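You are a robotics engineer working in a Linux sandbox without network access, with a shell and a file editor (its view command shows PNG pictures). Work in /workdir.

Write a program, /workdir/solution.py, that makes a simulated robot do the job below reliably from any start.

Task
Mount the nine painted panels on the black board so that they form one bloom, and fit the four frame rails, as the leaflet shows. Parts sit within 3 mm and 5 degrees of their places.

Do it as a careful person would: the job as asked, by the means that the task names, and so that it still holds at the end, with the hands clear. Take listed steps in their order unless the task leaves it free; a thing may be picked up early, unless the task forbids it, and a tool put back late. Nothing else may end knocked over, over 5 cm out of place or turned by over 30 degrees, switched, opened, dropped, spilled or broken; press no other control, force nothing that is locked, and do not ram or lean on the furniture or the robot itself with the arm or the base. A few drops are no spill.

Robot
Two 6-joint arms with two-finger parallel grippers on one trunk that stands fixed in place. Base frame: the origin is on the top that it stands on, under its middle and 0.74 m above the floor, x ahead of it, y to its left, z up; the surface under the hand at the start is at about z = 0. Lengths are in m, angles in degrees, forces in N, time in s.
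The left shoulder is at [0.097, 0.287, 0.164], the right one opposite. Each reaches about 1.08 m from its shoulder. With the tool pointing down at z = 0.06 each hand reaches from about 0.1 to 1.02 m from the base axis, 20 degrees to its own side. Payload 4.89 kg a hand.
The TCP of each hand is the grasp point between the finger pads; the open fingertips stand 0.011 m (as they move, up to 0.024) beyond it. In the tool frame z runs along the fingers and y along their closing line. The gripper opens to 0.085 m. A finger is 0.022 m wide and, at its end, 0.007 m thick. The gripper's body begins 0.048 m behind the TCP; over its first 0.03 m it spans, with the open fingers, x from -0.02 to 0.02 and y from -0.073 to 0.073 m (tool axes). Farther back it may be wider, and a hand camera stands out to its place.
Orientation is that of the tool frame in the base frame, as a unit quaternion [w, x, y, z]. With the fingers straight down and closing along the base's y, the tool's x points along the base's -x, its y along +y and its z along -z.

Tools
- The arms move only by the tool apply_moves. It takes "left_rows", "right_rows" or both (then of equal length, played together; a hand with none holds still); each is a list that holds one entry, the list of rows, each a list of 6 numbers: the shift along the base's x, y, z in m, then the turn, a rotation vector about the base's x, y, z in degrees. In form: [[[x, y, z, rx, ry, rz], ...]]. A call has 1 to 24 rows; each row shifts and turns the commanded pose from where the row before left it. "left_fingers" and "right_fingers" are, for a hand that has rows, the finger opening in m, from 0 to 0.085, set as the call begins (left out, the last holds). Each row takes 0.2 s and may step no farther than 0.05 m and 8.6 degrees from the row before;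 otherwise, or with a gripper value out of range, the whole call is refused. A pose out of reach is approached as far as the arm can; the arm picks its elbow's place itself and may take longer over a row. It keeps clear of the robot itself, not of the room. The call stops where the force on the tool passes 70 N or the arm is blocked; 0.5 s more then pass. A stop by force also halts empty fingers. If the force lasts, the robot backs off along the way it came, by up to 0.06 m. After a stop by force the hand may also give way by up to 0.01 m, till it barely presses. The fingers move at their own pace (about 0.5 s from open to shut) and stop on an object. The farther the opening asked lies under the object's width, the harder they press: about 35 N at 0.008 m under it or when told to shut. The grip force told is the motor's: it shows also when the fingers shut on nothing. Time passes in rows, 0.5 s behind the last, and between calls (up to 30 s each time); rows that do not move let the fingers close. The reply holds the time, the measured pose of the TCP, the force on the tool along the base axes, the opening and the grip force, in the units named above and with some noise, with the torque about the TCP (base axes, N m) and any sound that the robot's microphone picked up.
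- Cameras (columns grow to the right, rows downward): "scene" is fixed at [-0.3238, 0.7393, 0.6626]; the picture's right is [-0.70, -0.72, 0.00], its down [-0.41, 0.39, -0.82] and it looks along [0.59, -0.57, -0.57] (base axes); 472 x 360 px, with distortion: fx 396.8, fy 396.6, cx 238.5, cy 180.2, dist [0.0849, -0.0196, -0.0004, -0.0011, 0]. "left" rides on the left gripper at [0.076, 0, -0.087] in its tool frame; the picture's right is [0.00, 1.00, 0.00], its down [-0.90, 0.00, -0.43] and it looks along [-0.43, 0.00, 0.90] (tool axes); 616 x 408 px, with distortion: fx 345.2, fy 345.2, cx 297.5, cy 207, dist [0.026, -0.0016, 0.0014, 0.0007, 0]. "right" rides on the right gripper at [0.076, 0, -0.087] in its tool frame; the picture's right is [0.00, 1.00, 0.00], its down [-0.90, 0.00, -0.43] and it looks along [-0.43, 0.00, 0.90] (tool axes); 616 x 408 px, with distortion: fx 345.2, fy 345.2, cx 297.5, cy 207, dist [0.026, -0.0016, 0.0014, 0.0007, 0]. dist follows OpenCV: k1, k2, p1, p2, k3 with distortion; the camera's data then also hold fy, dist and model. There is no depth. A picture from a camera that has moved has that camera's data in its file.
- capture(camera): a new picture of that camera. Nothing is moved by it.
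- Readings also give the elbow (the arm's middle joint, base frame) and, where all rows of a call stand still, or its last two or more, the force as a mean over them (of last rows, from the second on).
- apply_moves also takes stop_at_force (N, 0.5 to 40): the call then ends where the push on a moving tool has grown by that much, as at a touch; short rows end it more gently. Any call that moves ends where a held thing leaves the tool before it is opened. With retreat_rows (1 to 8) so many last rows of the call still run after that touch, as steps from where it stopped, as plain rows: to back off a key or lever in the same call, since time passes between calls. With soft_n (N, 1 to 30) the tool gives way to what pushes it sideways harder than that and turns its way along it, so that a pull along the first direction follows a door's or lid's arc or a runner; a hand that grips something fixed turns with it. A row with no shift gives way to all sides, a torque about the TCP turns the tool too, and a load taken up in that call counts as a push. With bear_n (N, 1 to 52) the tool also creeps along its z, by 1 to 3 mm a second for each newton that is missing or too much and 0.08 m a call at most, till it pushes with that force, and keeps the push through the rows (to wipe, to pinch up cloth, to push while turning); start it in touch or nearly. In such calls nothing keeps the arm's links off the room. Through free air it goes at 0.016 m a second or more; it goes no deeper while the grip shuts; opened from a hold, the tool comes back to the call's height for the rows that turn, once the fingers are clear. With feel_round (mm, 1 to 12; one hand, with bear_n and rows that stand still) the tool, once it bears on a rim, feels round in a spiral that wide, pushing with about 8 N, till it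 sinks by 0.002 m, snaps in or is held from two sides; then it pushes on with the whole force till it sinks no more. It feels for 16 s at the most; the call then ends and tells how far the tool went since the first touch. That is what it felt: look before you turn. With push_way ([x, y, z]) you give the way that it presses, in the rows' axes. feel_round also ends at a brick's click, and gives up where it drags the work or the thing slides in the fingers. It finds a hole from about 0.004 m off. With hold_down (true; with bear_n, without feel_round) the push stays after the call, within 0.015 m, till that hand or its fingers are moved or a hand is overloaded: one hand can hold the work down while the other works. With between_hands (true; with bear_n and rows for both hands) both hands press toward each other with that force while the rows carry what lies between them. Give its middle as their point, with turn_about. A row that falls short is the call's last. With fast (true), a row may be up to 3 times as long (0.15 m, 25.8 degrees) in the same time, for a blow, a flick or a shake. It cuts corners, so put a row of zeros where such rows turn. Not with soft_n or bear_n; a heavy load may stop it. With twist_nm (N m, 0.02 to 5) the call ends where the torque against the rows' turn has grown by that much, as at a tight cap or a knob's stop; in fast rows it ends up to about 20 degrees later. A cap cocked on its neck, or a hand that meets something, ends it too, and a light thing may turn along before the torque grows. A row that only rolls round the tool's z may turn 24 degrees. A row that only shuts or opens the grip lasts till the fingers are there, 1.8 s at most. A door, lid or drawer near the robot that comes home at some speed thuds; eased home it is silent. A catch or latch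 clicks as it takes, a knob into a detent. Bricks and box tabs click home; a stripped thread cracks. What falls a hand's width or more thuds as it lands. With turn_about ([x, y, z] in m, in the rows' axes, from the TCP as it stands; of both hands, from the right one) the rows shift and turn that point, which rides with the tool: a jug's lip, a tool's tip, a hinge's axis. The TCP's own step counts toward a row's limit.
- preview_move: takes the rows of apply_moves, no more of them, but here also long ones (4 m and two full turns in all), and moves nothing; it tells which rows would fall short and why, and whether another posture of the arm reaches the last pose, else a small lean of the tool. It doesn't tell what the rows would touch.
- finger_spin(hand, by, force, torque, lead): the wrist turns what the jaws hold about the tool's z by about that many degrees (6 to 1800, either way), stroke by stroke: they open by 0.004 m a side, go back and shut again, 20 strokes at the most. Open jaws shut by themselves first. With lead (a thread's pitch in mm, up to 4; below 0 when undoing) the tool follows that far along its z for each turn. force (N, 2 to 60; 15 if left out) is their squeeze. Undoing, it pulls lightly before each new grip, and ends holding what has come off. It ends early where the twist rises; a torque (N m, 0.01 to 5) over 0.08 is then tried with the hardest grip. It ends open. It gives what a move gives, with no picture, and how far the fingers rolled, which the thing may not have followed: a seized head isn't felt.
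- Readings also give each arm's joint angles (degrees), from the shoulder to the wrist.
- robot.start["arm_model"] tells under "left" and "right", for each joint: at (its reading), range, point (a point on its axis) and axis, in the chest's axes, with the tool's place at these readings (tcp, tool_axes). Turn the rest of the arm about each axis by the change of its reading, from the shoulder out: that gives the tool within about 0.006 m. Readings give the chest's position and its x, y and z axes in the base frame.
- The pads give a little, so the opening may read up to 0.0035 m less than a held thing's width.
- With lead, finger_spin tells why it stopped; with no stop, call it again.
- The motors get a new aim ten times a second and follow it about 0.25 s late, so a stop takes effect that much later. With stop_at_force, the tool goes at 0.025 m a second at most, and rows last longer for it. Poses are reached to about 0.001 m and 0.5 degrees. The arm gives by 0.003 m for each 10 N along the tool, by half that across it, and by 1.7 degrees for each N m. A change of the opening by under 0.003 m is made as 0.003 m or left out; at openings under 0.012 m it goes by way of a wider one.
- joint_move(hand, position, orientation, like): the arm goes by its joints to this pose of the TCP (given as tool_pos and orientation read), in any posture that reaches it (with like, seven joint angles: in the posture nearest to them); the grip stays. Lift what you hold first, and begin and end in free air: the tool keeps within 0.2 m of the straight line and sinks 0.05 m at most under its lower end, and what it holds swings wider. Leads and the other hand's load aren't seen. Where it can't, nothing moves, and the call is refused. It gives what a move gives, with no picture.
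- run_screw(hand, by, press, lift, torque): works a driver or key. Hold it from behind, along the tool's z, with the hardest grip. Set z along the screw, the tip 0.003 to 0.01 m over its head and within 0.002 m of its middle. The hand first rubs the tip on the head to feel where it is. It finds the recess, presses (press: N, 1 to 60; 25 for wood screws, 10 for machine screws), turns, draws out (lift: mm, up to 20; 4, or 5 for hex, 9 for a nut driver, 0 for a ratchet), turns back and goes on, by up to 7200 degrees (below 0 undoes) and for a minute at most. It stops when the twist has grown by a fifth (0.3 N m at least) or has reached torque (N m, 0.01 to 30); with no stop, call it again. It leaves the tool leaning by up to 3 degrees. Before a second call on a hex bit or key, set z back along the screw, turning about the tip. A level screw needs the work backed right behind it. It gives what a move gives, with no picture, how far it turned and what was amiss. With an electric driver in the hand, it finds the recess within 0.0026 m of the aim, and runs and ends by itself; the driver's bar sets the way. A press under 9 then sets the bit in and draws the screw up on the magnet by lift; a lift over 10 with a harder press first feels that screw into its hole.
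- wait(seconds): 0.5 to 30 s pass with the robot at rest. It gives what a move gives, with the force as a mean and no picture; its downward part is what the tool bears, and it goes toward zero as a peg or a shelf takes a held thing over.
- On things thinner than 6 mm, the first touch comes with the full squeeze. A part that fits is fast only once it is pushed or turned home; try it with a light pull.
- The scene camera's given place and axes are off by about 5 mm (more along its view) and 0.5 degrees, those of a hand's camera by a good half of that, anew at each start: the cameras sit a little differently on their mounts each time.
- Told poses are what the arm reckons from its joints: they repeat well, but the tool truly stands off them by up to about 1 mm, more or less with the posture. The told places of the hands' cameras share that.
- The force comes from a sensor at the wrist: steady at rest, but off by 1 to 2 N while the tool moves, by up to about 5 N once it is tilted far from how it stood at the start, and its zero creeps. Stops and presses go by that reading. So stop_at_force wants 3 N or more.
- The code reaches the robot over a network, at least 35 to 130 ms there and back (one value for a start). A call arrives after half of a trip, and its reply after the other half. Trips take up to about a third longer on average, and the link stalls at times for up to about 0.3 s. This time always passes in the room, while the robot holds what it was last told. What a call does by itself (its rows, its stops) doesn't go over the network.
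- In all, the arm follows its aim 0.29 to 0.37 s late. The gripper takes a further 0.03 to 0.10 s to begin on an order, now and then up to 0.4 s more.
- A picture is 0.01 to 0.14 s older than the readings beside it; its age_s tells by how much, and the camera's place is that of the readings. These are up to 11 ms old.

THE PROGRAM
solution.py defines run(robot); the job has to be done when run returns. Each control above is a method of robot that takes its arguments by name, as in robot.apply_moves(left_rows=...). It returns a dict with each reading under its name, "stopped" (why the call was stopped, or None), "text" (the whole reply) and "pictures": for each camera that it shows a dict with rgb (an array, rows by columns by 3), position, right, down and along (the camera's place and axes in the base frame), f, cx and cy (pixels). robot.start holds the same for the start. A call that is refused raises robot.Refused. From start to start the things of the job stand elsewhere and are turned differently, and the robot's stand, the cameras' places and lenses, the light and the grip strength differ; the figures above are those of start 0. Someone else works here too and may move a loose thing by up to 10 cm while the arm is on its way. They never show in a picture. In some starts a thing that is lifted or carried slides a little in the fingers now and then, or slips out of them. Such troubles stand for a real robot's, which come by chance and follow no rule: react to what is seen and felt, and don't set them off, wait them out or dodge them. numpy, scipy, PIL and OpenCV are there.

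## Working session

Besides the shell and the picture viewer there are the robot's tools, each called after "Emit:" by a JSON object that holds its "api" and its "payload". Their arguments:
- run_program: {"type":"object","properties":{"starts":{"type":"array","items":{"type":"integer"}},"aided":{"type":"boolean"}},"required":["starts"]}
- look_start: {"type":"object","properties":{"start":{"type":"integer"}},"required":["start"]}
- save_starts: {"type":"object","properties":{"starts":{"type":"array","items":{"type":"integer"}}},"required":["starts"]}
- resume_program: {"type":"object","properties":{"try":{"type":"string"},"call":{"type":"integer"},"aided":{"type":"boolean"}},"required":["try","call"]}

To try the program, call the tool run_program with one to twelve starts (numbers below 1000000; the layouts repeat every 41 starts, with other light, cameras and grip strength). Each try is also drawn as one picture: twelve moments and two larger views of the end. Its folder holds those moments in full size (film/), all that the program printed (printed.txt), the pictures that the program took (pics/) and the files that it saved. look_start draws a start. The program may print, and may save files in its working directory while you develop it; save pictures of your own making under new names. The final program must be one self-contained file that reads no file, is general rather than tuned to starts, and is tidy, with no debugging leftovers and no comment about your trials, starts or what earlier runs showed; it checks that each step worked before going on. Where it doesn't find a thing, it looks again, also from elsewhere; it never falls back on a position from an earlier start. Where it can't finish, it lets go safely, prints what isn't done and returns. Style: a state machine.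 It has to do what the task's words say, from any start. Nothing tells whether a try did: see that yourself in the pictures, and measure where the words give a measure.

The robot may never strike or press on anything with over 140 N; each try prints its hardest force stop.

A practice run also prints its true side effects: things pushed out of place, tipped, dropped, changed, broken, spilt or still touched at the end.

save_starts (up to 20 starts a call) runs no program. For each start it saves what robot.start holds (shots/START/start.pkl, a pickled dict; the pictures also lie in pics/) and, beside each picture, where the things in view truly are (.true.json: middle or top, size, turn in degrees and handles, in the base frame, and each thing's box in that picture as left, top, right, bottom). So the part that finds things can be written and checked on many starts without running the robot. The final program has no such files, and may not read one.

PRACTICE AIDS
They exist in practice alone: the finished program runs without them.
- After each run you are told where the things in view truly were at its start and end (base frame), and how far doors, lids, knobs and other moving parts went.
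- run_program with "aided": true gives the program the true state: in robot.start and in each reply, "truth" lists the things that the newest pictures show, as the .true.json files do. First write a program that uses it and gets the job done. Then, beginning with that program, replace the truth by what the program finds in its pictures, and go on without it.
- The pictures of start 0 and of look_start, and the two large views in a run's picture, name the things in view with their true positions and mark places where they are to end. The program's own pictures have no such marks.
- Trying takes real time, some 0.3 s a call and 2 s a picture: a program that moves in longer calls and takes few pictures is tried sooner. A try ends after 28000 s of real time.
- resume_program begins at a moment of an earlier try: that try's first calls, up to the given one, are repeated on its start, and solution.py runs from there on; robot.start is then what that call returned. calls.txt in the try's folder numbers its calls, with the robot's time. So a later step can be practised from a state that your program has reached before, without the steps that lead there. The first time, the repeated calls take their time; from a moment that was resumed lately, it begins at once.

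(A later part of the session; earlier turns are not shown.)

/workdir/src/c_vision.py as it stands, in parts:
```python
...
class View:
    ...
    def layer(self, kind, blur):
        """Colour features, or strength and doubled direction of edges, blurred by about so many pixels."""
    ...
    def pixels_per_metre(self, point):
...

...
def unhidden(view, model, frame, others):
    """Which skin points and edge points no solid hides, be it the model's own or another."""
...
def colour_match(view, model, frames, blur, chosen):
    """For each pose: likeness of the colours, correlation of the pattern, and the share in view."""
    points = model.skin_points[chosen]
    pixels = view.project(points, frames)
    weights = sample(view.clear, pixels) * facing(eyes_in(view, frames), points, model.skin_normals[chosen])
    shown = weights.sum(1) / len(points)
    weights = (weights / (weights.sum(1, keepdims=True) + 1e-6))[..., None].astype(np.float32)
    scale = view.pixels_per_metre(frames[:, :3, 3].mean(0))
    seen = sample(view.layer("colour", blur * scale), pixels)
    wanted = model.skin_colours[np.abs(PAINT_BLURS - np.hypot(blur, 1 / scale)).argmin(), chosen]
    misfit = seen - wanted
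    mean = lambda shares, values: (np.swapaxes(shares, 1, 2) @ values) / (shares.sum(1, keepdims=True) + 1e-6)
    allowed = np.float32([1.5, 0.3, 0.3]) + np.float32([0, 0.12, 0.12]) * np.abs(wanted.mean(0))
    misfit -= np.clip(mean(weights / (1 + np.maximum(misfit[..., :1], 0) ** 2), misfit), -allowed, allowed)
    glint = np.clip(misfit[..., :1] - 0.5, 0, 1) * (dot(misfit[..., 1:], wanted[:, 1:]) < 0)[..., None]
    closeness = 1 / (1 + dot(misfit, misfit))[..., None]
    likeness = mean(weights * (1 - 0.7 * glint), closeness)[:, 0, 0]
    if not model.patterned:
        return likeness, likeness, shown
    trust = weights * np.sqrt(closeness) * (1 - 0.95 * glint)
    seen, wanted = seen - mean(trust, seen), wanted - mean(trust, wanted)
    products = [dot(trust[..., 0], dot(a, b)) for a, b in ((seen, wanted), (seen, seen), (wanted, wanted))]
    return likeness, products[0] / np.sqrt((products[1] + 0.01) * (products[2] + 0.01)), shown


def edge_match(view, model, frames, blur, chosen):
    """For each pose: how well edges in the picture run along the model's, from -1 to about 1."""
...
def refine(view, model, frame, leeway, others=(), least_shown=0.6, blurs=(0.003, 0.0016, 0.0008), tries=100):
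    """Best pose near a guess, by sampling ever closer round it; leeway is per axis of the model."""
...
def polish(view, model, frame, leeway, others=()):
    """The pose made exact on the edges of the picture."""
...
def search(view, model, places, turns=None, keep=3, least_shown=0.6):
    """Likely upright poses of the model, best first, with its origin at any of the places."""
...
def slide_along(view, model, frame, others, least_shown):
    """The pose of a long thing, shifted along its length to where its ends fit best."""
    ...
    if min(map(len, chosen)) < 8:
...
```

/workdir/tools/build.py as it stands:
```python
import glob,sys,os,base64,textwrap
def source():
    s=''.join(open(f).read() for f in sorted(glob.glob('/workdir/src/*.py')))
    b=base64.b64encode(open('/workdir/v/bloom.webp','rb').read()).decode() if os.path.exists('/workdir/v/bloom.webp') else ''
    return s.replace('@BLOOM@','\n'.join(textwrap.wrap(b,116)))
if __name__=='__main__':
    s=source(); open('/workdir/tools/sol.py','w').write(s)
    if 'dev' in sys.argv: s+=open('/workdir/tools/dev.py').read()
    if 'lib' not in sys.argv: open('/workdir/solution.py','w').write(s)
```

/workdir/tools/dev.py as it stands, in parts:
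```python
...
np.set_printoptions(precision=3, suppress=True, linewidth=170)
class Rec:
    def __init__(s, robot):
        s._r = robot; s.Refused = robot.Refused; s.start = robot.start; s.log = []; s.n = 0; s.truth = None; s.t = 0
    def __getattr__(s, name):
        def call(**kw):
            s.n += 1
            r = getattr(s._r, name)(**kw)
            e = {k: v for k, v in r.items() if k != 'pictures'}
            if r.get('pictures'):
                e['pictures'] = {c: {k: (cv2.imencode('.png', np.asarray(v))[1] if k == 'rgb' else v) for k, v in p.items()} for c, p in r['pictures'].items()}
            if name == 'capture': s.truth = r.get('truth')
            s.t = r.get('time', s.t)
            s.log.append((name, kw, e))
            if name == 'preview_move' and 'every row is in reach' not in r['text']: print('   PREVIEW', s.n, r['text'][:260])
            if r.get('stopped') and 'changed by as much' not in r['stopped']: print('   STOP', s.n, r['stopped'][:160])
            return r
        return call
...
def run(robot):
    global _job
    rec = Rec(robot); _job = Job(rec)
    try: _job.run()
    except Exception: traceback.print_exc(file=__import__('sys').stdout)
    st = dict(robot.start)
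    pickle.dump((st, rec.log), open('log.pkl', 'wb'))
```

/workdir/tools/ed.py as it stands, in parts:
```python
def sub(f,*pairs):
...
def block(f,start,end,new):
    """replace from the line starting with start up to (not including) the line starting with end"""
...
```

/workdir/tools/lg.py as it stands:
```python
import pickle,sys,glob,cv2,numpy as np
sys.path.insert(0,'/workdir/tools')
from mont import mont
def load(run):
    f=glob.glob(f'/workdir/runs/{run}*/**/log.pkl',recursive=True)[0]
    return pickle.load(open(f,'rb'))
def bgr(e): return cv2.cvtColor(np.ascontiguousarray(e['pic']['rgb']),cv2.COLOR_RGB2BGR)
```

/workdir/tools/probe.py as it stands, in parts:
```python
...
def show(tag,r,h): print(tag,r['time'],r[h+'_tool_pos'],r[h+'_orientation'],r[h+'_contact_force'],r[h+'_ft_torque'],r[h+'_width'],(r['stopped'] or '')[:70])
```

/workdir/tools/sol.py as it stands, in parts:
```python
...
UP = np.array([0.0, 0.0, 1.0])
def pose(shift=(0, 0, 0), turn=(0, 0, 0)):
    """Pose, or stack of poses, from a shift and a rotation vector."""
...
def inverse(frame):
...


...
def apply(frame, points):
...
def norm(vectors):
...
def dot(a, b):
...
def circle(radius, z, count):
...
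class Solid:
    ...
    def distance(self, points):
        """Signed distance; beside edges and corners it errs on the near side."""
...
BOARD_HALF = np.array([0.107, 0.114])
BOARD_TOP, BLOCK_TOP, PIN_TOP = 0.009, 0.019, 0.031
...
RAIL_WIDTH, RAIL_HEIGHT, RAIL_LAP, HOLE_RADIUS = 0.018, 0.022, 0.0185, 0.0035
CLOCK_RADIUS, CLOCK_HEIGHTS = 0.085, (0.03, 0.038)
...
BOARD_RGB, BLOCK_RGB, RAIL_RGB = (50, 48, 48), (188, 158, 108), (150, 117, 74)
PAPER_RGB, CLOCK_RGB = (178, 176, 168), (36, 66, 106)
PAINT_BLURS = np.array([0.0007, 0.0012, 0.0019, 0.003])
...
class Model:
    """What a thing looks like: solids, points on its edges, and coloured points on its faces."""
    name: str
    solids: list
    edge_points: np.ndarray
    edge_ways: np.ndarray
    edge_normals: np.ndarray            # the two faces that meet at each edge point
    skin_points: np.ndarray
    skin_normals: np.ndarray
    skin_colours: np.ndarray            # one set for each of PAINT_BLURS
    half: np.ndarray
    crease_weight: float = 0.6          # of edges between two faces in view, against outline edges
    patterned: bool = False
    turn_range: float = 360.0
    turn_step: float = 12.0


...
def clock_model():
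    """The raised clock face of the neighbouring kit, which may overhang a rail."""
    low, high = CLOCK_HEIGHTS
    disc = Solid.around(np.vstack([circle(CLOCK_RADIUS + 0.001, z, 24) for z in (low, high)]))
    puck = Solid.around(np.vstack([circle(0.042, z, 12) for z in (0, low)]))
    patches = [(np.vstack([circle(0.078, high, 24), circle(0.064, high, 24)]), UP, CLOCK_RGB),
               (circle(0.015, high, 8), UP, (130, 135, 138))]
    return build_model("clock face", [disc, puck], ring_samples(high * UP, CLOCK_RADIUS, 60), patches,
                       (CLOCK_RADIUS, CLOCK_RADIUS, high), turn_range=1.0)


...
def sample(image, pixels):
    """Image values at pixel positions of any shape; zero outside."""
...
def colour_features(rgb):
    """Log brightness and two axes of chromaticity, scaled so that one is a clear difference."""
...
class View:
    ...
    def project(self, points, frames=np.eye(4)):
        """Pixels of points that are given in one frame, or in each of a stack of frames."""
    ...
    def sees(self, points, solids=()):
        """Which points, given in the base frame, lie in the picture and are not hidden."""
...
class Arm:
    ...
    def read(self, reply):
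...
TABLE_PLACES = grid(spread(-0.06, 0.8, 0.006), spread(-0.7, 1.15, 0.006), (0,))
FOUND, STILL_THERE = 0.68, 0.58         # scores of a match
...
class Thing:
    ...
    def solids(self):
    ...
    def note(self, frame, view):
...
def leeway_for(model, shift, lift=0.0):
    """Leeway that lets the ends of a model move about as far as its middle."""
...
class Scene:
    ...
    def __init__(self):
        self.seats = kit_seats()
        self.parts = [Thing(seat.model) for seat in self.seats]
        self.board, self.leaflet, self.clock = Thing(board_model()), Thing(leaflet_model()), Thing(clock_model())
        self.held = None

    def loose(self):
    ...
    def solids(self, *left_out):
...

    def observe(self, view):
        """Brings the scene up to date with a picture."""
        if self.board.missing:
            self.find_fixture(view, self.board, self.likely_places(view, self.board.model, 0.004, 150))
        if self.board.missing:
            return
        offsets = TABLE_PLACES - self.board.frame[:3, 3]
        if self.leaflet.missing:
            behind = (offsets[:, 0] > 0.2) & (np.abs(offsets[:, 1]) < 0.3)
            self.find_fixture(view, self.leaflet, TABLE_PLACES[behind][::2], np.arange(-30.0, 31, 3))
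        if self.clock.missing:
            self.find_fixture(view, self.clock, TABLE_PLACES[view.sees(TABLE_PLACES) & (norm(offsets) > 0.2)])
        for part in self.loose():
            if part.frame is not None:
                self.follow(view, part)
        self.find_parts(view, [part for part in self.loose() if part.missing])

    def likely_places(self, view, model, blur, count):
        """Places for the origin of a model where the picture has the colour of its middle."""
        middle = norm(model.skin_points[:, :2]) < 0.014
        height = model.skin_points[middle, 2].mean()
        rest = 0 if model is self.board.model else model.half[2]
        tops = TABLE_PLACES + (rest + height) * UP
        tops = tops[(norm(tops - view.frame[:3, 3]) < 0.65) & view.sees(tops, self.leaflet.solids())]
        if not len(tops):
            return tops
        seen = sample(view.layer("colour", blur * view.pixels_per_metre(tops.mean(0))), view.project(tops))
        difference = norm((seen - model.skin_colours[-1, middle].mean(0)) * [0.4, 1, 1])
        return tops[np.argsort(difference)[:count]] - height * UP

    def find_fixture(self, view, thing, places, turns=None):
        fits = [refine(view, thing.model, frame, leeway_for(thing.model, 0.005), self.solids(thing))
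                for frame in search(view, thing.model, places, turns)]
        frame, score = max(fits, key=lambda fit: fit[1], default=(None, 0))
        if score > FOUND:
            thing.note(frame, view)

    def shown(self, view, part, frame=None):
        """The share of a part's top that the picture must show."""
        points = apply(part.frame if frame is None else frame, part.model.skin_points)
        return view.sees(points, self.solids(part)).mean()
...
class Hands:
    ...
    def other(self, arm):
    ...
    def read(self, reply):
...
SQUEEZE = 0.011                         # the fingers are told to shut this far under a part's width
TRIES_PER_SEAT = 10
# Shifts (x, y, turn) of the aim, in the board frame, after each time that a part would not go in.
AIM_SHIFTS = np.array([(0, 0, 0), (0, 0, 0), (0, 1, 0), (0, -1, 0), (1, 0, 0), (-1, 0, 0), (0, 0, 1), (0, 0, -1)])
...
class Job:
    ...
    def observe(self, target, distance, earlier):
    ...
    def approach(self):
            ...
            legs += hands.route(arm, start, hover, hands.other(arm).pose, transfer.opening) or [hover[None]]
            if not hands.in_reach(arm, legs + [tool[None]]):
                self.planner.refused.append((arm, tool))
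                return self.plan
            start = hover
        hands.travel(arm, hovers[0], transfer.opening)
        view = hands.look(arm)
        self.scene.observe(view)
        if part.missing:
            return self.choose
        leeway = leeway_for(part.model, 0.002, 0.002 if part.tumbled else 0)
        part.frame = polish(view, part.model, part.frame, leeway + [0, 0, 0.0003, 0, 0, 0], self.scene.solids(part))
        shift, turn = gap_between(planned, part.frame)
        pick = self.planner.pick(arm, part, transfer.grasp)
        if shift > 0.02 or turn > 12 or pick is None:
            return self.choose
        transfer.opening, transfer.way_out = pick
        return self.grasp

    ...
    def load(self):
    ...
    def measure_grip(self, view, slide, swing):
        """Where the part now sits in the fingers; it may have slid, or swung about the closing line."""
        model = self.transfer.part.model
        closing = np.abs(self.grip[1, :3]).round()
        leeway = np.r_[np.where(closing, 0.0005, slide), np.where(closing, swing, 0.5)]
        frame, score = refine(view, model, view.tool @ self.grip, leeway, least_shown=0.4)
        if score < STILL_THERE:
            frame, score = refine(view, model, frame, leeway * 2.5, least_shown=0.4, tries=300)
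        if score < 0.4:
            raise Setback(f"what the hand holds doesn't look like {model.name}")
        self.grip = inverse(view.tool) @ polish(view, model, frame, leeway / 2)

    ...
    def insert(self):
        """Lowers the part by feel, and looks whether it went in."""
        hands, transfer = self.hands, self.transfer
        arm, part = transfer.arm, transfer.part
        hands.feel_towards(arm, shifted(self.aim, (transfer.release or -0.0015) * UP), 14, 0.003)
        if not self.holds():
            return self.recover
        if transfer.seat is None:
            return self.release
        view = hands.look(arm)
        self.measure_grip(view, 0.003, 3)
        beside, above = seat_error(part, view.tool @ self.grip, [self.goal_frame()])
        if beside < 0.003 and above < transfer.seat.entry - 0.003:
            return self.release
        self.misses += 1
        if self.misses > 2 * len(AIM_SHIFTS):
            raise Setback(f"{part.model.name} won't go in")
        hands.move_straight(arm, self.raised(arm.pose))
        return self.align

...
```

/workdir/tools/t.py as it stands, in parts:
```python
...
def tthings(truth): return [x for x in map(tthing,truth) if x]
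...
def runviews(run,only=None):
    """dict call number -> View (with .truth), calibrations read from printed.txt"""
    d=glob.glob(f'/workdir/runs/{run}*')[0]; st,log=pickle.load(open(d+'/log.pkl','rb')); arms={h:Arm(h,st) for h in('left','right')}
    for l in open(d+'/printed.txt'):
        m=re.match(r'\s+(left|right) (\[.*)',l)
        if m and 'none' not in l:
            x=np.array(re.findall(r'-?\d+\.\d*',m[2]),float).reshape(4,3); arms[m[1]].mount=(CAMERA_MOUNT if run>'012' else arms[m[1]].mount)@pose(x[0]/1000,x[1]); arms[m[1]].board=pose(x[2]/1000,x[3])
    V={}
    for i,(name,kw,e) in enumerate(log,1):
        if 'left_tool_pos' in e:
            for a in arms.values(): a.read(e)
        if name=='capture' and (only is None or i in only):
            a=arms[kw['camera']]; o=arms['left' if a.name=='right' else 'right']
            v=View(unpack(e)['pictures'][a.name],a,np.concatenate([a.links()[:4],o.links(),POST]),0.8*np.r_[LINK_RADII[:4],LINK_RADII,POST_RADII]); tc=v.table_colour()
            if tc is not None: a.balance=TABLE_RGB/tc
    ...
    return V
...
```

View /workdir/v/a.png

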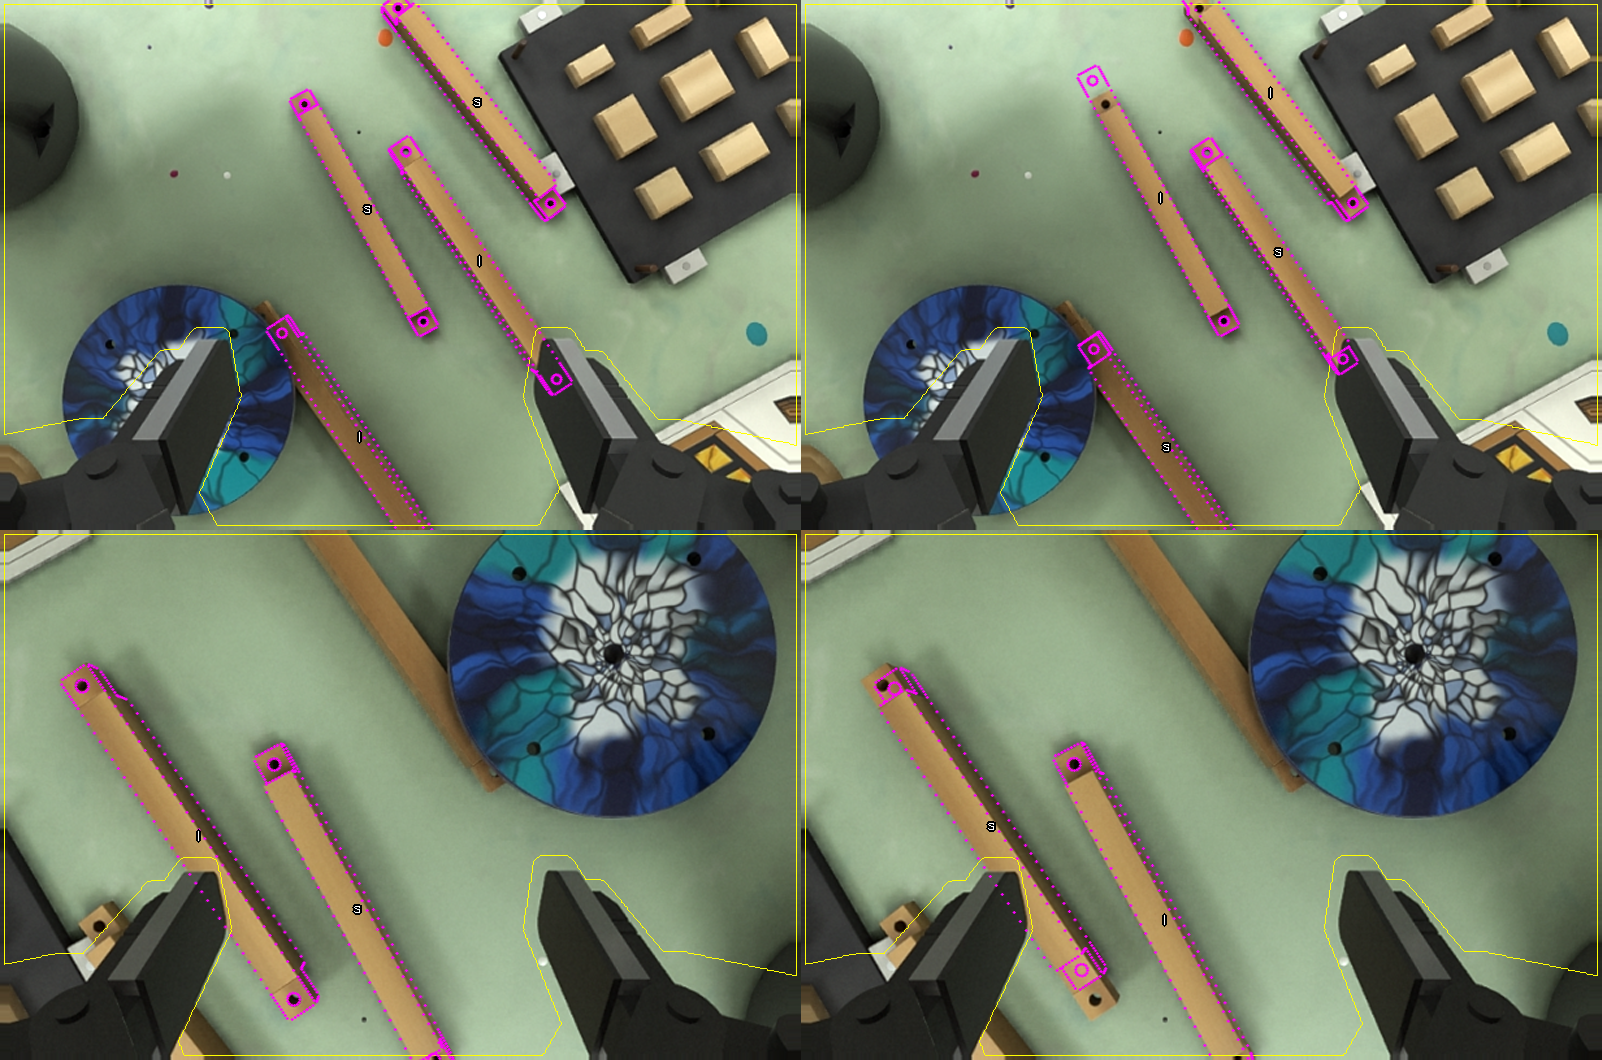

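```bash
cd /workdir && cat > /tmp/a.py <<'E'
import sys; sys.path.insert(0,'/workdir/tools')
from t import *
for run in ('011_start5','010_start3','011_start15'):
  for v in list(runviews(run,range(1,500)).values()):
    for m,f in tthings(v.truth):
        if m is CLOCK and v.sees(apply(f,m.skin_points)).mean()>.5:
            o=[]
            for r in (.015,.025,.055,.066,.078):
                P=apply(f,circle(r,.038,60)); s=v.sees(P); c=sample(v.rgb*v.balance,v.project(P[s])); F=colour_features(c)
                if s.sum()>5: o.append(f'{r}: {np.median(c,0).round()} sd {F.std(0).round(1)}')
            print(run,v.n,f[:2,3],*o)
import json
for k in range(0,41,3):
    for p in glob.glob(f'shots/{k}/**/*scene.true.json',recursive=True):
        T=json.load(open(p)); T=T if isinstance(T,list) else T.get('things',T)
        d={t['name']:np.array(t['centre']) for t in T}
        if 'poured clock face' in d and 'back board' in d: print(k,d['poured clock face']-d['back board'],end='; ')
E
python3 /tmp/a.py
```

```text
011_start5 35 [ 0.337 -0.43 ] 0.055: [39. 60. 87.] sd [0.8 1.1 0.9] 0.066: [ 38.  64. 101.] sd [1.  1.1 0.9] 0.078: [38. 63. 97.] sd [0.8 1.3 0.8]
011_start5 489 [ 0.337 -0.43 ] 0.015: [116. 123. 119.] sd [1.  0.1 0.3] 0.025: [119. 131. 124.] sd [1.1 0.5 0.4] 0.055: [42. 61. 84.] sd [0.5 0.9 0.8] 0.066: [43. 63. 82.] sd [0.8 0.8 0.9] 0.078: [42. 58. 81.] sd [0.7 0.8 0.7]
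010_start3 35 [ 0.337 -0.38 ] 0.055: [36. 55. 89.] sd [0.8 1.1 0.9] 0.066: [35. 61. 91.] sd [1.  1.2 0.9] 0.078: [34. 61. 85.] sd [0.8 1.3 0.8]
010_start3 137 [ 0.337 -0.38 ] 0.015: [119. 127. 129.] sd [1.1 0.1 0.4] 0.025: [108. 124. 126.] sd [1.2 0.4 0.4] 0.055: [36. 58. 89.] sd [1.  1.1 1. ] 0.066: [36. 53. 80.] sd [1.  1.1 1. ] 0.078: [35. 49. 75.] sd [0.8 1.1 1.1]
010_start3 143 [ 0.337 -0.38 ] 0.015: [135. 146. 154.] sd [1.1 0.2 0.4] 0.025: [114. 143. 144.] sd [1.2 0.5 0.5] 0.055: [ 45.  84. 105.] sd [0.8 1.1 0.7] 0.066: [46. 81. 99.] sd [1.1 1.1 0.8] 0.078: [ 47.  87. 115.] sd [0.7 1.2 0.7]
011_start15 36 [ 0.337 -0.38 ] 0.055: [41. 58. 91.] sd [0.8 0.7 0.9] 0.066: [39. 62. 87.] sd [0.9 1.1 1. ] 0.078: [38. 57. 93.] sd [0.9 1.2 0.8]
011_start15 147 [ 0.337 -0.38 ] 0.015: [ 96. 103. 103.] sd [1.  0.1 0.4] 0.025: [106. 120. 124.] sd [1.2 0.3 0.4] 0.055: [38. 60. 91.] sd [0.9 1.1 0.9] 0.066: [36. 54. 81.] sd [1.  1.1 1. ] 0.078: [37. 52. 77.] sd [0.9 1.1 1.1]
011_start15 199 [ 0.337 -0.38 ] 0.015: [ 99. 104. 103.] sd [0.9 0.1 0.3] 0.025: [103. 117. 124.] sd [1.2 0.3 0.4] 0.055: [37. 59. 87.] sd [0.9 1.1 1. ] 0.066: [37. 55. 78.] sd [0.9 1.1 1.2] 0.078: [36. 49. 76.] sd [0.9 1.  1.2]
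15 [ 0.005 -0.46   0.018]; 18 [ 0.005 -0.46   0.018]; 27 [ 0.005 -0.46   0.018]; 
```

```bash
cd /workdir && cat > /tmp/e.py <<'E'
import sys; sys.path.insert(0,'/workdir/tools')
from ed import *
sub('b_',"(36, 66, 106)","(38, 58, 88)","(130, 135, 138)","(112, 122, 122)",
"    patterned: bool = False\n","    patterned: bool = False\n    mottle: float = 1.0                 # how far its colours may stray, in clear differences\n",
"(CLOCK_RADIUS, CLOCK_RADIUS, high), turn_range=1.0)","(CLOCK_RADIUS, CLOCK_RADIUS, high), mottle=2.2, turn_range=1.0)")
sub('c_',"allowed = np.float32([1.5, 0.3, 0.3])","allowed = np.float32([2.0, 0.3, 0.3])",
"closeness = 1 / (1 + dot(misfit, misfit))[..., None]","closeness = 1 / (1 + dot(misfit, misfit) / model.mottle ** 2)[..., None]")
s=open('/workdir/src/c_vision.py').read()
s+='''

def end_match(view, model, frame, others):
    """How well the worse end of a long thing fits; an end that another thing hides doesn't count."""
    chosen = unhidden(view, model, frame, others)[1]
    scores = []
    for side in (-1, 1):
        end = chosen[side * model.edge_points[chosen, 0] > model.half[0] - 1.3 * RAIL_LAP]
        if len(end) > 25:
            in_picture = view.sees(apply(frame, model.edge_points[end])).mean() > 0.9
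            scores.append(in_picture * edge_match(view, model, frame[None], 0.0008, end)[0])
    return min(scores, default=0.0)
'''
open('/workdir/src/c_vision.py','w').write(s)
block('e_','    def observe(self, view):',None,'''    def observe(self, view):
        """Brings the scene up to date with a picture."""
        if self.board.missing:
            self.find_fixture(view, self.board, self.likely_places(view, self.board.model, 0.004, 150))
        if self.board.missing:
            return
        ahead, aside, _ = (TABLE_PLACES - self.board.frame[:3, 3]).T
        if self.leaflet.missing:
            behind = TABLE_PLACES[(ahead > 0.2) & (np.abs(aside) < 0.3)]
            self.find_fixture(view, self.leaflet, behind[::2], np.arange(-30.0, 31, 3))
        if self.clock.missing:
            beside = TABLE_PLACES[np.abs(aside) > 0.2]
            self.find_fixture(view, self.clock, beside[view.sees(beside)])
        for part in self.loose():
            if part.frame is not None:
                self.follow(view, part)
        self.find_parts(view, [part for part in self.loose() if part.missing])

    def likely_places(self, view, model, blur, count, floor=0.0):
        """Places for the origin of a model where the picture has the colour of its middle."""
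        middle = norm(model.skin_points[:, :2]) < 0.014
        height = model.skin_points[middle, 2].mean()
        rest = 0 if model is self.board.model else model.half[2]
        tops = TABLE_PLACES + (floor + rest + height) * UP
        if floor > 0:
            tops = tops[(np.abs(tops - self.board.frame[:3, 3])[:, :2] < BOARD_HALF + 0.02).all(1)]
        tops = tops[(norm(tops - view.frame[:3, 3]) < 0.65) & view.sees(tops, self.leaflet.solids())]
        if not len(tops):
            return tops
        seen = sample(view.layer("colour", blur * view.pixels_per_metre(tops.mean(0))), view.project(tops))
        difference = norm((seen - model.skin_colours[-1, middle].mean(0)) * [0.4, 1, 1])
        return tops[np.argsort(difference)[:count]] - height * UP

    def find_fixture(self, view, thing, places, turns=None):
        fits = [refine(view, thing.model, frame, leeway_for(thing.model, 0.005), self.solids(thing))
                for frame in search(view, thing.model, places, turns)]
        frame, score = max(fits, key=lambda fit: fit[1], default=(None, 0))
        if score > FOUND:
            thing.note(frame, view)

    def shown(self, view, part):
        """The share of a part's top that the picture must show."""
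        return view.sees(apply(part.frame, part.model.skin_points), self.solids(part)).mean()

    def follow(self, view, part):
        """Checks that a part is still where it was, and places it better if this picture is closer."""
        detail = view.pixels_per_metre(part.frame[:3, 3])
        if detail < 600 or self.shown(view, part) < 0.65:
            return
        leeway = leeway_for(part.model, 0.003, 0.004 * part.tumbled)
        frame, score = refine(view, part.model, part.frame, leeway, self.solids(part))
        if score < (FOUND if part.missing else STILL_THERE):
            part.missing = part.missing or detail > 0.6 * part.detail
        elif part.missing and not part.model.patterned:
            return
        elif part.missing or detail > 0.8 * part.detail:
            part.note(frame, view)

    def find_parts(self, view, wanted):
        """Searches the picture for missing parts; the best fit takes a place."""
        others = self.solids(*wanted)
        models = list(dict.fromkeys(part.model for part in wanted))
        if not all(model.patterned for model in models):
            models = [model for model in models if model.patterned] + self.rail_models
        fits = []
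        for model in models:
            tumbled = any(part.tumbled for part in wanted if part.model is model)
            guesses = [part.frame for part in wanted if part.model is model and part.frame is not None
                       and self.shown(view, part) > 0.65]
            for floor in (0, BLOCK_TOP, PIN_TOP)[:3 if tumbled else 1]:
                places = self.likely_places(view, model, 0.008 if model.patterned else 0.003, 600, floor)
                guesses += search(view, model, places, keep=3 if model.patterned else 8, least_shown=0.85)
            fits += [(*self.fit(view, model, frame, others, tumbled), model) for frame in guesses]
        taken = [part.frame for part in self.parts if not part.missing and part is not self.held]
        for frame, score, model in sorted(fits, key=lambda fit: -fit[1]):
            if score > FOUND and self.is_vacant(model, frame, taken):
                taken.append(frame)
                kin = [part for part in wanted if part.model is model and part.missing]
                shift = lambda part: 9 if part.frame is None else norm(part.frame[:3, 3] - frame[:3, 3])
                if kin:
                    min(kin, key=shift).note(frame, view)

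    def fit(self, view, model, frame, others, tumbled=False):
        """The best pose near a guess, and its score. Only its ends tell which kind a rail is."""
        leeway = leeway_for(model, 0.004, 0.005 * tumbled)
        if model.patterned:
            return refine(view, model, frame, leeway, others, least_shown=0.85, tries=100 + 100 * tumbled)
        frame, _ = refine(view, model, frame, leeway, others, blurs=(0.003, 0.0016))
        frame, score = refine(view, model, slide_along(view, model, frame, others, 0.85), leeway / 2, others, 0.85)
        return frame, min(score, (score + end_match(view, model, frame, others) + 0.1) / 2)

    def is_vacant(self, model, frame, taken):
        """Whether a part could lie there: not where another one does, nor inside the board or the leaflet."""
        inner = apply(frame, model.skin_points * [0.8, 0.6, 0])
        if any(solid.distance(inner).min() < 0 for solid in self.board.solids()[:1] + self.leaflet.solids()):
            return False
        return all((np.abs(apply(inverse(frame), other[:3, 3])) > model.half * [1, 1, 1.3]).any() for other in taken)

    def confirm(self, view, part):
        """Places a part exactly, and checks that it is not turned otherwise or, a rail, of the other kind."""
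        others = self.solids(part)
        guesses = [(model, part.frame) for model in self.rail_models]
        if part.model.patterned:
            guesses = [(part.model, part.frame @ pose(turn=turn * UP)) for turn in (0, 90, 180, 270)]
        fits = [(*self.fit(view, model, frame, others, part.tumbled), model) for model, frame in guesses]
        frame, score, model = max(fits, key=lambda fit: fit[1])
        if score > FOUND and model is not part.model:
            for rail in self.loose():
                rail.missing = rail.missing or rail is part or rail.model is model
            return
        leeway = leeway_for(part.model, 0.002, 0.003 * part.tumbled) + [0, 0, 0.0002, 0, 0, 0]
        part.frame = polish(view, part.model, frame if score > FOUND else part.frame, leeway, others)
''')
sub('e_',"        self.held = None\n","        self.rail_models = list(dict.fromkeys(seat.model for seat in self.seats if not seat.model.patterned))\n        self.held = None\n")
sub('h_',"""        if part.missing:
            return self.choose
        leeway = leeway_for(part.model, 0.002, 0.002 if part.tumbled else 0)
        part.frame = polish(view, part.model, part.frame, leeway + [0, 0, 0.0003, 0, 0, 0], self.scene.solids(part))
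""","""        if not part.missing:
            self.scene.confirm(view, part)
        if part.missing:
            return self.choose
""","closing, 0.0005, slide","closing, 0.001, slide","self.misses > 2 * len(AIM_SHIFTS)","self.misses > 3","TRIES_PER_SEAT = 10","TRIES_PER_SEAT = 4")
E
python3 /tmp/e.py; python3 tools/build.py dev;  export OMP_NUM_THREADS=1 OPENBLAS_NUM_THREADS=1; time python3 tools/score3.py 011_start5 010_start3 011_start15
```

```text
long rail  n 13 low [0.   0.49 0.49 0.52 0.52 0.82] med 0.86 | false [(np.float64(0.51), 'short rail 10mm', 1), (np.float64(0.51), 'short rail 10mm', 1), (np.float64(0.51), 'short rail 10mm', 0)]
panel 1    n  8 low [0.74 0.76 0.76 0.78 0.79 0.8 ] med 0.78 | false [(0.63, 'panel 1 6mm', 5), (0.54, 'panel 1 5mm', 93), (0.52, 'panel 1 3mm', 89)]
panel 2    n 12 low [0.72 0.74 0.78 0.78 0.79 0.79] med 0.79 | false [(0.63, 'panel 2 2mm', 10), (0.53, 'panel 2 7mm', 31), (0.53, 'panel 2 7mm', 15)]
panel 3    n  5 low [0.68 0.75 0.75 0.84 0.86] med 0.75 | false [(0.62, 'panel 3 2mm', 90), (0.6, 'panel 3 4mm', 88), (0.59, 'panel 3 8mm', 92)]
panel 4    n 11 low [0.81 0.81 0.82 0.82 0.84 0.84] med 0.84 | false [(0.53, 'panel 4 12mm', 14), (0.52, 'panel 7 9mm', 0), (0.51, 'panel 1 26mm', 5)]
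panel 5    n 17 low [0.71 0.74 0.75 0.75 0.76 0.76] med 0.78 | false [(0.55, 'board 110mm', 177), (0.5, 'board 75mm', 178), (0.5, 'panel 8 39mm', 46)]
panel 6    n 13 low [0.72 0.77 0.77 0.79 0.79 0.8 ] med 0.80 | false [(0.57, 'panel 6 4mm', 12), (0.55, 'panel 9 10mm', 179), (0.51, 'panel 6 8mm', 1)]
panel 7    n  9 low [0.   0.68 0.68 0.78 0.79 0.83] med 0.79 | false [(0.64, 'panel 7 6mm', 177), (0.63, 'panel 7 8mm', 179), (0.62, 'panel 7 4mm', 175)]
panel 8    n  9 low [0.79 0.84 0.86 0.87 0.87 0.88] med 0.87 | false [(0.64, 'panel 8 6mm', 13), (0.56, 'panel 9 7mm', 3), (0.5, 'panel 5 16mm', 7)]
panel 9    n 10 low [0.64 0.68 0.68 0.68 0.73 0.73] med 0.73 | false [(0.64, 'panel 9 4mm', 10), (0.58, 'panel 9 16mm', 176), (0.55, 'panel 9 5mm', 13)]
short rail n 12 low [0.49 0.49 0.5  0.51 0.52 0.75] med 0.78 | false [(np.float64(0.73), 'long rail 10mm', 0), (np.float64(0.73), 'long rail 10mm', 0), (np.float64(0.73), 'long rail 10mm', 0)]
time 0.3072609243277314
[('long rail', '011_start5', 31, np.float64(0.4937856278305857), np.float64(1135.4635466419963)), ('short rail', '011_start5', 35, np.float64(0.4909180308879286), np.float64(926.5597897420352)), ('long rail', '010_start3', 4, np.float64(0.515182386817202), np.float64(617.4342665886384)), ('panel 7', '010_start3', 9, 0, np.float64(766.3865100519173)), ('short rail', '010_start3', 35, np.float64(0.48642445469448164), np.float64(897.0612603602576)), ('short rail', '011_start15', 4, np.float64(0.5118009508438144), np.float64(613.99000761822)), ('long rail', '011_start15', 32, np.float64(0.4942629081582351), np.float64(1322.6316592037563)), ('short rail', '011_start15', 171, np.float64(0.5153310603158939), np.float64(1296.9739162124679)), ('long rail', '011_start15', 10, 0, np.float64(806.8933281252243)), ('long rail',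 '011_start15', 18, np.float64(0.5185981172725658), np.float64(1267.8995569546394)), ('short rail', '011_start15', 36, np.float64(0.5000194100769301), np.float64(967.3268676249339))]
real	1m57.782s
user	3m47.323s
sys	0m3.001s
```

```bash
cd /workdir && cat > /tmp/e.py <<'E'
import sys; sys.path.insert(0,'/workdir/tools')
from ed import *
sub('tools/dev.py',"class Rec:","""import builtins as _b
_out = []
def print(*a, **k): _out.append(' '.join(map(str, a)))
class Rec:""","except Exception: traceback.print_exc(file=__import__('sys').stdout)","except Exception: print(traceback.format_exc()); _b.print(traceback.format_exc()[-600:])",
"    st = dict(robot.start)","""    open('trace.txt', 'w').write('\\n'.join(_out) + '\\n')
    _b.print(rec.n, 'calls', rec.t, 's; misses', sum('insert>align' in l or 'insert>wiggle' in l for l in _out), '|', ' / '.join(l[:90] for l in _out if not l.startswith(' ') and not l[:1].isdigit())[:700])
    st = dict(robot.start)""")
sub('tools/t.py',"open(d+'/printed.txt')","open(d+('/trace.txt' if run>'012' else '/printed.txt'))")
E
python3 /tmp/e.py; python3 tools/build.py dev
```

```text
(no output)
```

Emit:
{"api": "run_program", "payload": {"starts": [5,15,3,4], "aided": true}}

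```text
start 5: the program ran to its end; ended at 661 s after 418 calls; force stops 0; side effects: none; picture: runs/012_start5/film.png
truly, at the start (base frame, m): painted panel middle [0.295, 0.25, 0.009], turned -22.0 degrees; painted panel middle [0.215, 0.451, 0.009], turned -135.0 degrees; painted panel middle [0.404, 0.323, 0.009], turned -104.0 degrees; painted panel middle [0.257, 0.352, 0.009], turned -12.0 degrees; painted panel middle [0.41, 0.208, 0.009], turned -165.0 degrees; painted panel middle [0.388, 0.411, 0.009], turned -16.0 degrees; painted panel middle [0.448, 0.511, 0.009], turned -85.0 degrees; painted panel middle [0.519, 0.235, 0.009], turned -138.0 degrees; short frame rail middle [0.254, -0.153, 0.011], turned -4.0 degrees; long frame rail middle [0.332, -0.197, 0.011], turned 0.0 degrees; short frame rail middle [0.339, -0.249, 0.011], turned 0.0 degrees; long frame rail middle [0.283, -0.292, 0.011], turned -2.0 degrees; framing leaflet middle [0.601, -0.099, 0.133], turned -101.0 degrees; back board middle [0.332, 0.03, 0.016], turned -90.0 degrees
truly, at the end (base frame, m): painted panel middle [0.388, 0.094, 0.018], turned -90.0 degrees; painted panel middle [0.388, 0.035, 0.018], turned -90.0 degrees; painted panel middle [0.388, -0.03, 0.018], turned -89.0 degrees; painted panel middle [0.328, 0.095, 0.018], turned -90.0 degrees; painted panel middle [0.327, 0.035, 0.018], turned -90.0 degrees; painted panel middle [0.327, -0.031, 0.018], turned -90.0 degrees; painted panel middle [0.273, 0.094, 0.018], turned -90.0 degrees; painted panel middle [0.272, 0.034, 0.018], turned -91.0 degrees; painted panel middle [0.272, -0.03, 0.018], turned -90.0 degrees; short frame rail middle [0.333, 0.135, 0.02], turned 0.0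 degrees; long frame rail middle [0.431, 0.03, 0.02], turned 90.0 degrees; short frame rail middle [0.333, -0.075, 0.02], turned 0.0 degrees; long frame rail middle [0.234, 0.03, 0.02], turned 90.0 degrees; poured clock face middle [0.337, -0.43, 0.034], turned -70.0 degrees; drying puck middle [0.337, -0.43, 0.015], turned -90.0 degrees; clock case middle [0.357, -0.65, 0.021], turned -90.0 degrees
418 calls 660.5 s; misses 3 | panel 8 is 1.8 mm beside and 2.8 mm above its seat / insert: long rail won't go in / All panels and rails are seated.

start 15: the program ran to its end; ended at 743 s after 458 calls; force stops 0; side effects: none; picture: runs/012_start15/film.png
truly, at the start (base frame, m): painted panel middle [0.458, 0.286, 0.009], turned 118.0 degrees; painted panel middle [0.182, 0.307, 0.009], turned -102.0 degrees; painted panel middle [0.17, 0.393, 0.009], turned 3.0 degrees; painted panel middle [0.37, 0.396, 0.009], turned 123.0 degrees; painted panel middle [0.337, 0.267, 0.009], turned 24.0 degrees; painted panel middle [0.516, 0.387, 0.009], turned 12.0 degrees; painted panel middle [0.54, 0.325, 0.009], turned 7.0 degrees; painted panel middle [0.26, 0.534, 0.009], turned -160.0 degrees; short frame rail middle [0.186, -0.098, 0.011], turned 2.0 degrees; short frame rail middle [0.379, -0.149, 0.011], turned 6.0 degrees; long frame rail middle [0.31, -0.235, 0.011], turned 3.0 degrees; framing leaflet middle [0.669, 0.005, 0.133], turned -94.0 degrees; back board middle [0.332, 0.08, 0.016], turned -90.0 degrees; poured clock face middle [0.337, -0.38, 0.034], turned -70.0 degrees
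truly, at the end (base frame, m): painted panel middle [0.387, 0.145, 0.018], turned -90.0 degrees; painted panel middle [0.388, 0.085, 0.018], turned -90.0 degrees; painted panel middle [0.388, 0.019, 0.018], turned -90.0 degrees; painted panel middle [0.327, 0.145, 0.018], turned -90.0 degrees; painted panel middle [0.327, 0.085, 0.018], turned -90.0 degrees; painted panel middle [0.327, 0.02, 0.018], turned -90.0 degrees; painted panel middle [0.272, 0.145, 0.018], turned -90.0 degrees; painted panel middle [0.272, 0.085, 0.018], turned -90.0 degrees; painted panel middle [0.272, 0.02, 0.018], turned -90.0 degrees; short frame rail middle [0.332, 0.185, 0.02], turned 0.0 degrees; long frame rail middle [0.234, 0.079, 0.02], turned -90.0 degrees; short frame rail middle [0.332, -0.026, 0.02], turned 0.0 degrees; long frame rail middle [0.31, -0.235, 0.011], turned 3.0 degrees; poured clock face middle [0.337, -0.38, 0.034], turned -70.0 degrees; drying puck middle [0.337, -0.38, 0.015], turned -90.0 degrees; clock case middle [0.357, -0.6, 0.021], turned -90.0 degrees
458 calls 742.8 s; misses 6 | lift: the left arm did not get through: out of reach / recover: the left arm did not get through: out of reach / insert: panel 3 won't go in / far long rail is 2.0 mm beside and 10.7 mm above its seat / align: the left arm did not get through: out of reach / plan: no way to take long rail to its seat / Not done: far long rail

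start 3: the program ran to its end; ended at 684 s after 443 calls; force stops 0; side effects: none; picture: runs/012_start3/film.png
truly, at the start (base frame, m): painted panel middle [0.377, 0.553, 0.009], turned 112.0 degrees; painted panel middle [0.489, 0.351, 0.009], turned 130.0 degrees; painted panel middle [0.342, 0.376, 0.009], turned -85.0 degrees; painted panel middle [0.473, 0.493, 0.009], turned -16.0 degrees; painted panel middle [0.413, 0.255, 0.009], turned 133.0 degrees; painted panel middle [0.166, 0.032, 0.009], turned 135.0 degrees; painted panel middle [0.305, 0.482, 0.009], turned -7.0 degrees; painted panel middle [0.069, 0.221, 0.009], turned -1.0 degrees; short frame rail middle [0.252, -0.074, 0.011], turned 8.0 degrees; long frame rail middle [0.364, -0.134, 0.011], turned 4.0 degrees; short frame rail middle [0.282, -0.192, 0.011], turned -1.0 degrees; long frame rail middle [0.419, -0.291, 0.011], turned -175.0 degrees; framing leaflet middle [0.653, 0.041, 0.133], turned -91.0 degrees; back board middle [0.332, 0.08, 0.016], turned -90.0 degrees
truly, at the end (base frame, m): painted panel middle [0.388, 0.144, 0.018], turned -90.0 degrees; painted panel middle [0.387, 0.085, 0.018], turned -90.0 degrees; painted panel middle [0.387, 0.02, 0.018], turned -90.0 degrees; painted panel middle [0.327, 0.145, 0.018], turned -90.0 degrees; painted panel middle [0.327, 0.085, 0.018], turned -90.0 degrees; painted panel middle [0.327, 0.02, 0.018], turned -90.0 degrees; painted panel middle [0.272, 0.145, 0.018], turned -90.0 degrees; painted panel middle [0.272, 0.085, 0.018], turned -90.0 degrees; painted panel middle [0.271, 0.02, 0.018], turned -90.0 degrees; short frame rail middle [0.333, 0.185, 0.02], turned 0.0 degrees; long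 frame rail middle [0.43, 0.08, 0.02], turned 90.0 degrees; short frame rail middle [0.332, -0.025, 0.02], turned 0.0 degrees; long frame rail middle [0.234, 0.08, 0.02], turned -90.0 degrees; poured clock face middle [0.337, -0.38, 0.034], turned -70.0 degrees; drying puck middle [0.337, -0.38, 0.015], turned -90.0 degrees; clock case middle [0.357, -0.6, 0.021], turned -90.0 degrees
443 calls 683.9 s; misses 8 | insert: long rail won't go in / All panels and rails are seated.

start 4: the program ran to its end; ended at 712 s after 402 calls; force stops 0; side effects: none; picture: runs/012_start4/film.png
truly, at the start (base frame, m): painted panel middle [0.474, 0.188, 0.009], turned -70.0 degrees; painted panel middle [0.41, 0.284, 0.009], turned -73.0 degrees; painted panel middle [0.362, 0.481, 0.009], turned 157.0 degrees; painted panel middle [0.174, 0.004, 0.009], turned 66.0 degrees; painted panel middle [0.269, 0.251, 0.009], turned -123.0 degrees; painted panel middle [0.529, 0.386, 0.009], turned 10.0 degrees; painted panel middle [0.153, 0.11, 0.009], turned -139.0 degrees; painted panel middle [0.173, 0.24, 0.009], turned 129.0 degrees; painted panel middle [0.293, 0.347, 0.009], turned -52.0 degrees; short frame rail middle [0.344, -0.146, 0.011], turned 173.0 degrees; long frame rail middle [0.382, -0.2, 0.011], turned -3.0 degrees; short frame rail middle [0.307, -0.278, 0.011], turned -2.0 degrees; long frame rail middle [0.304, -0.342, 0.011], turned -170.0 degrees; framing leaflet middle [0.617, 0.064, 0.133], turned -90.0 degrees; poured clock face middle [0.337, -0.43, 0.034], turned -70.0 degrees; back board middle [0.332, 0.03, 0.016], turned -90.0 degrees
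truly, at the end (base frame, m): painted panel middle [0.387, 0.095, 0.018], turned -90.0 degrees; painted panel middle [0.387, 0.035, 0.018], turned -90.0 degrees; painted panel middle [0.388, -0.03, 0.018], turned -90.0 degrees; painted panel middle [0.326, 0.095, 0.018], turned -90.0 degrees; painted panel middle [0.327, 0.035, 0.018], turned -89.0 degrees; painted panel middle [0.327, -0.03, 0.018], turned -90.0 degrees; painted panel middle [0.271, 0.095, 0.018], turned -90.0 degrees; painted panel middle [0.272, 0.035, 0.018], turned -90.0 degrees; painted panel middle [0.271, -0.03, 0.018], turned -90.0 degrees; short frame rail middle [0.331, 0.136, 0.02], turned -180.0 degrees; long frame rail middle [0.429, 0.031, 0.02], turned -90.0 degrees; short frame rail middle [0.332, -0.075, 0.02], turned 0.0 degrees; long frame rail middle [0.234, 0.03, 0.02], turned -90.0 degrees; poured clock face middle [0.337, -0.43, 0.034], turned -70.0 degrees; drying puck middle [0.337, -0.43, 0.015], turned -90.0 degrees; clock case middle [0.357, -0.65, 0.021], turned -90.0 degrees
402 calls 711.9 s; misses 3 | align: the right arm did not get through: stopped in row 5 (right hand): the held thing le / near long rail is 1.0 mm beside and 2.7 mm above its seat / plan: no way to take long rail to its seat / Not done: near long rail
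```

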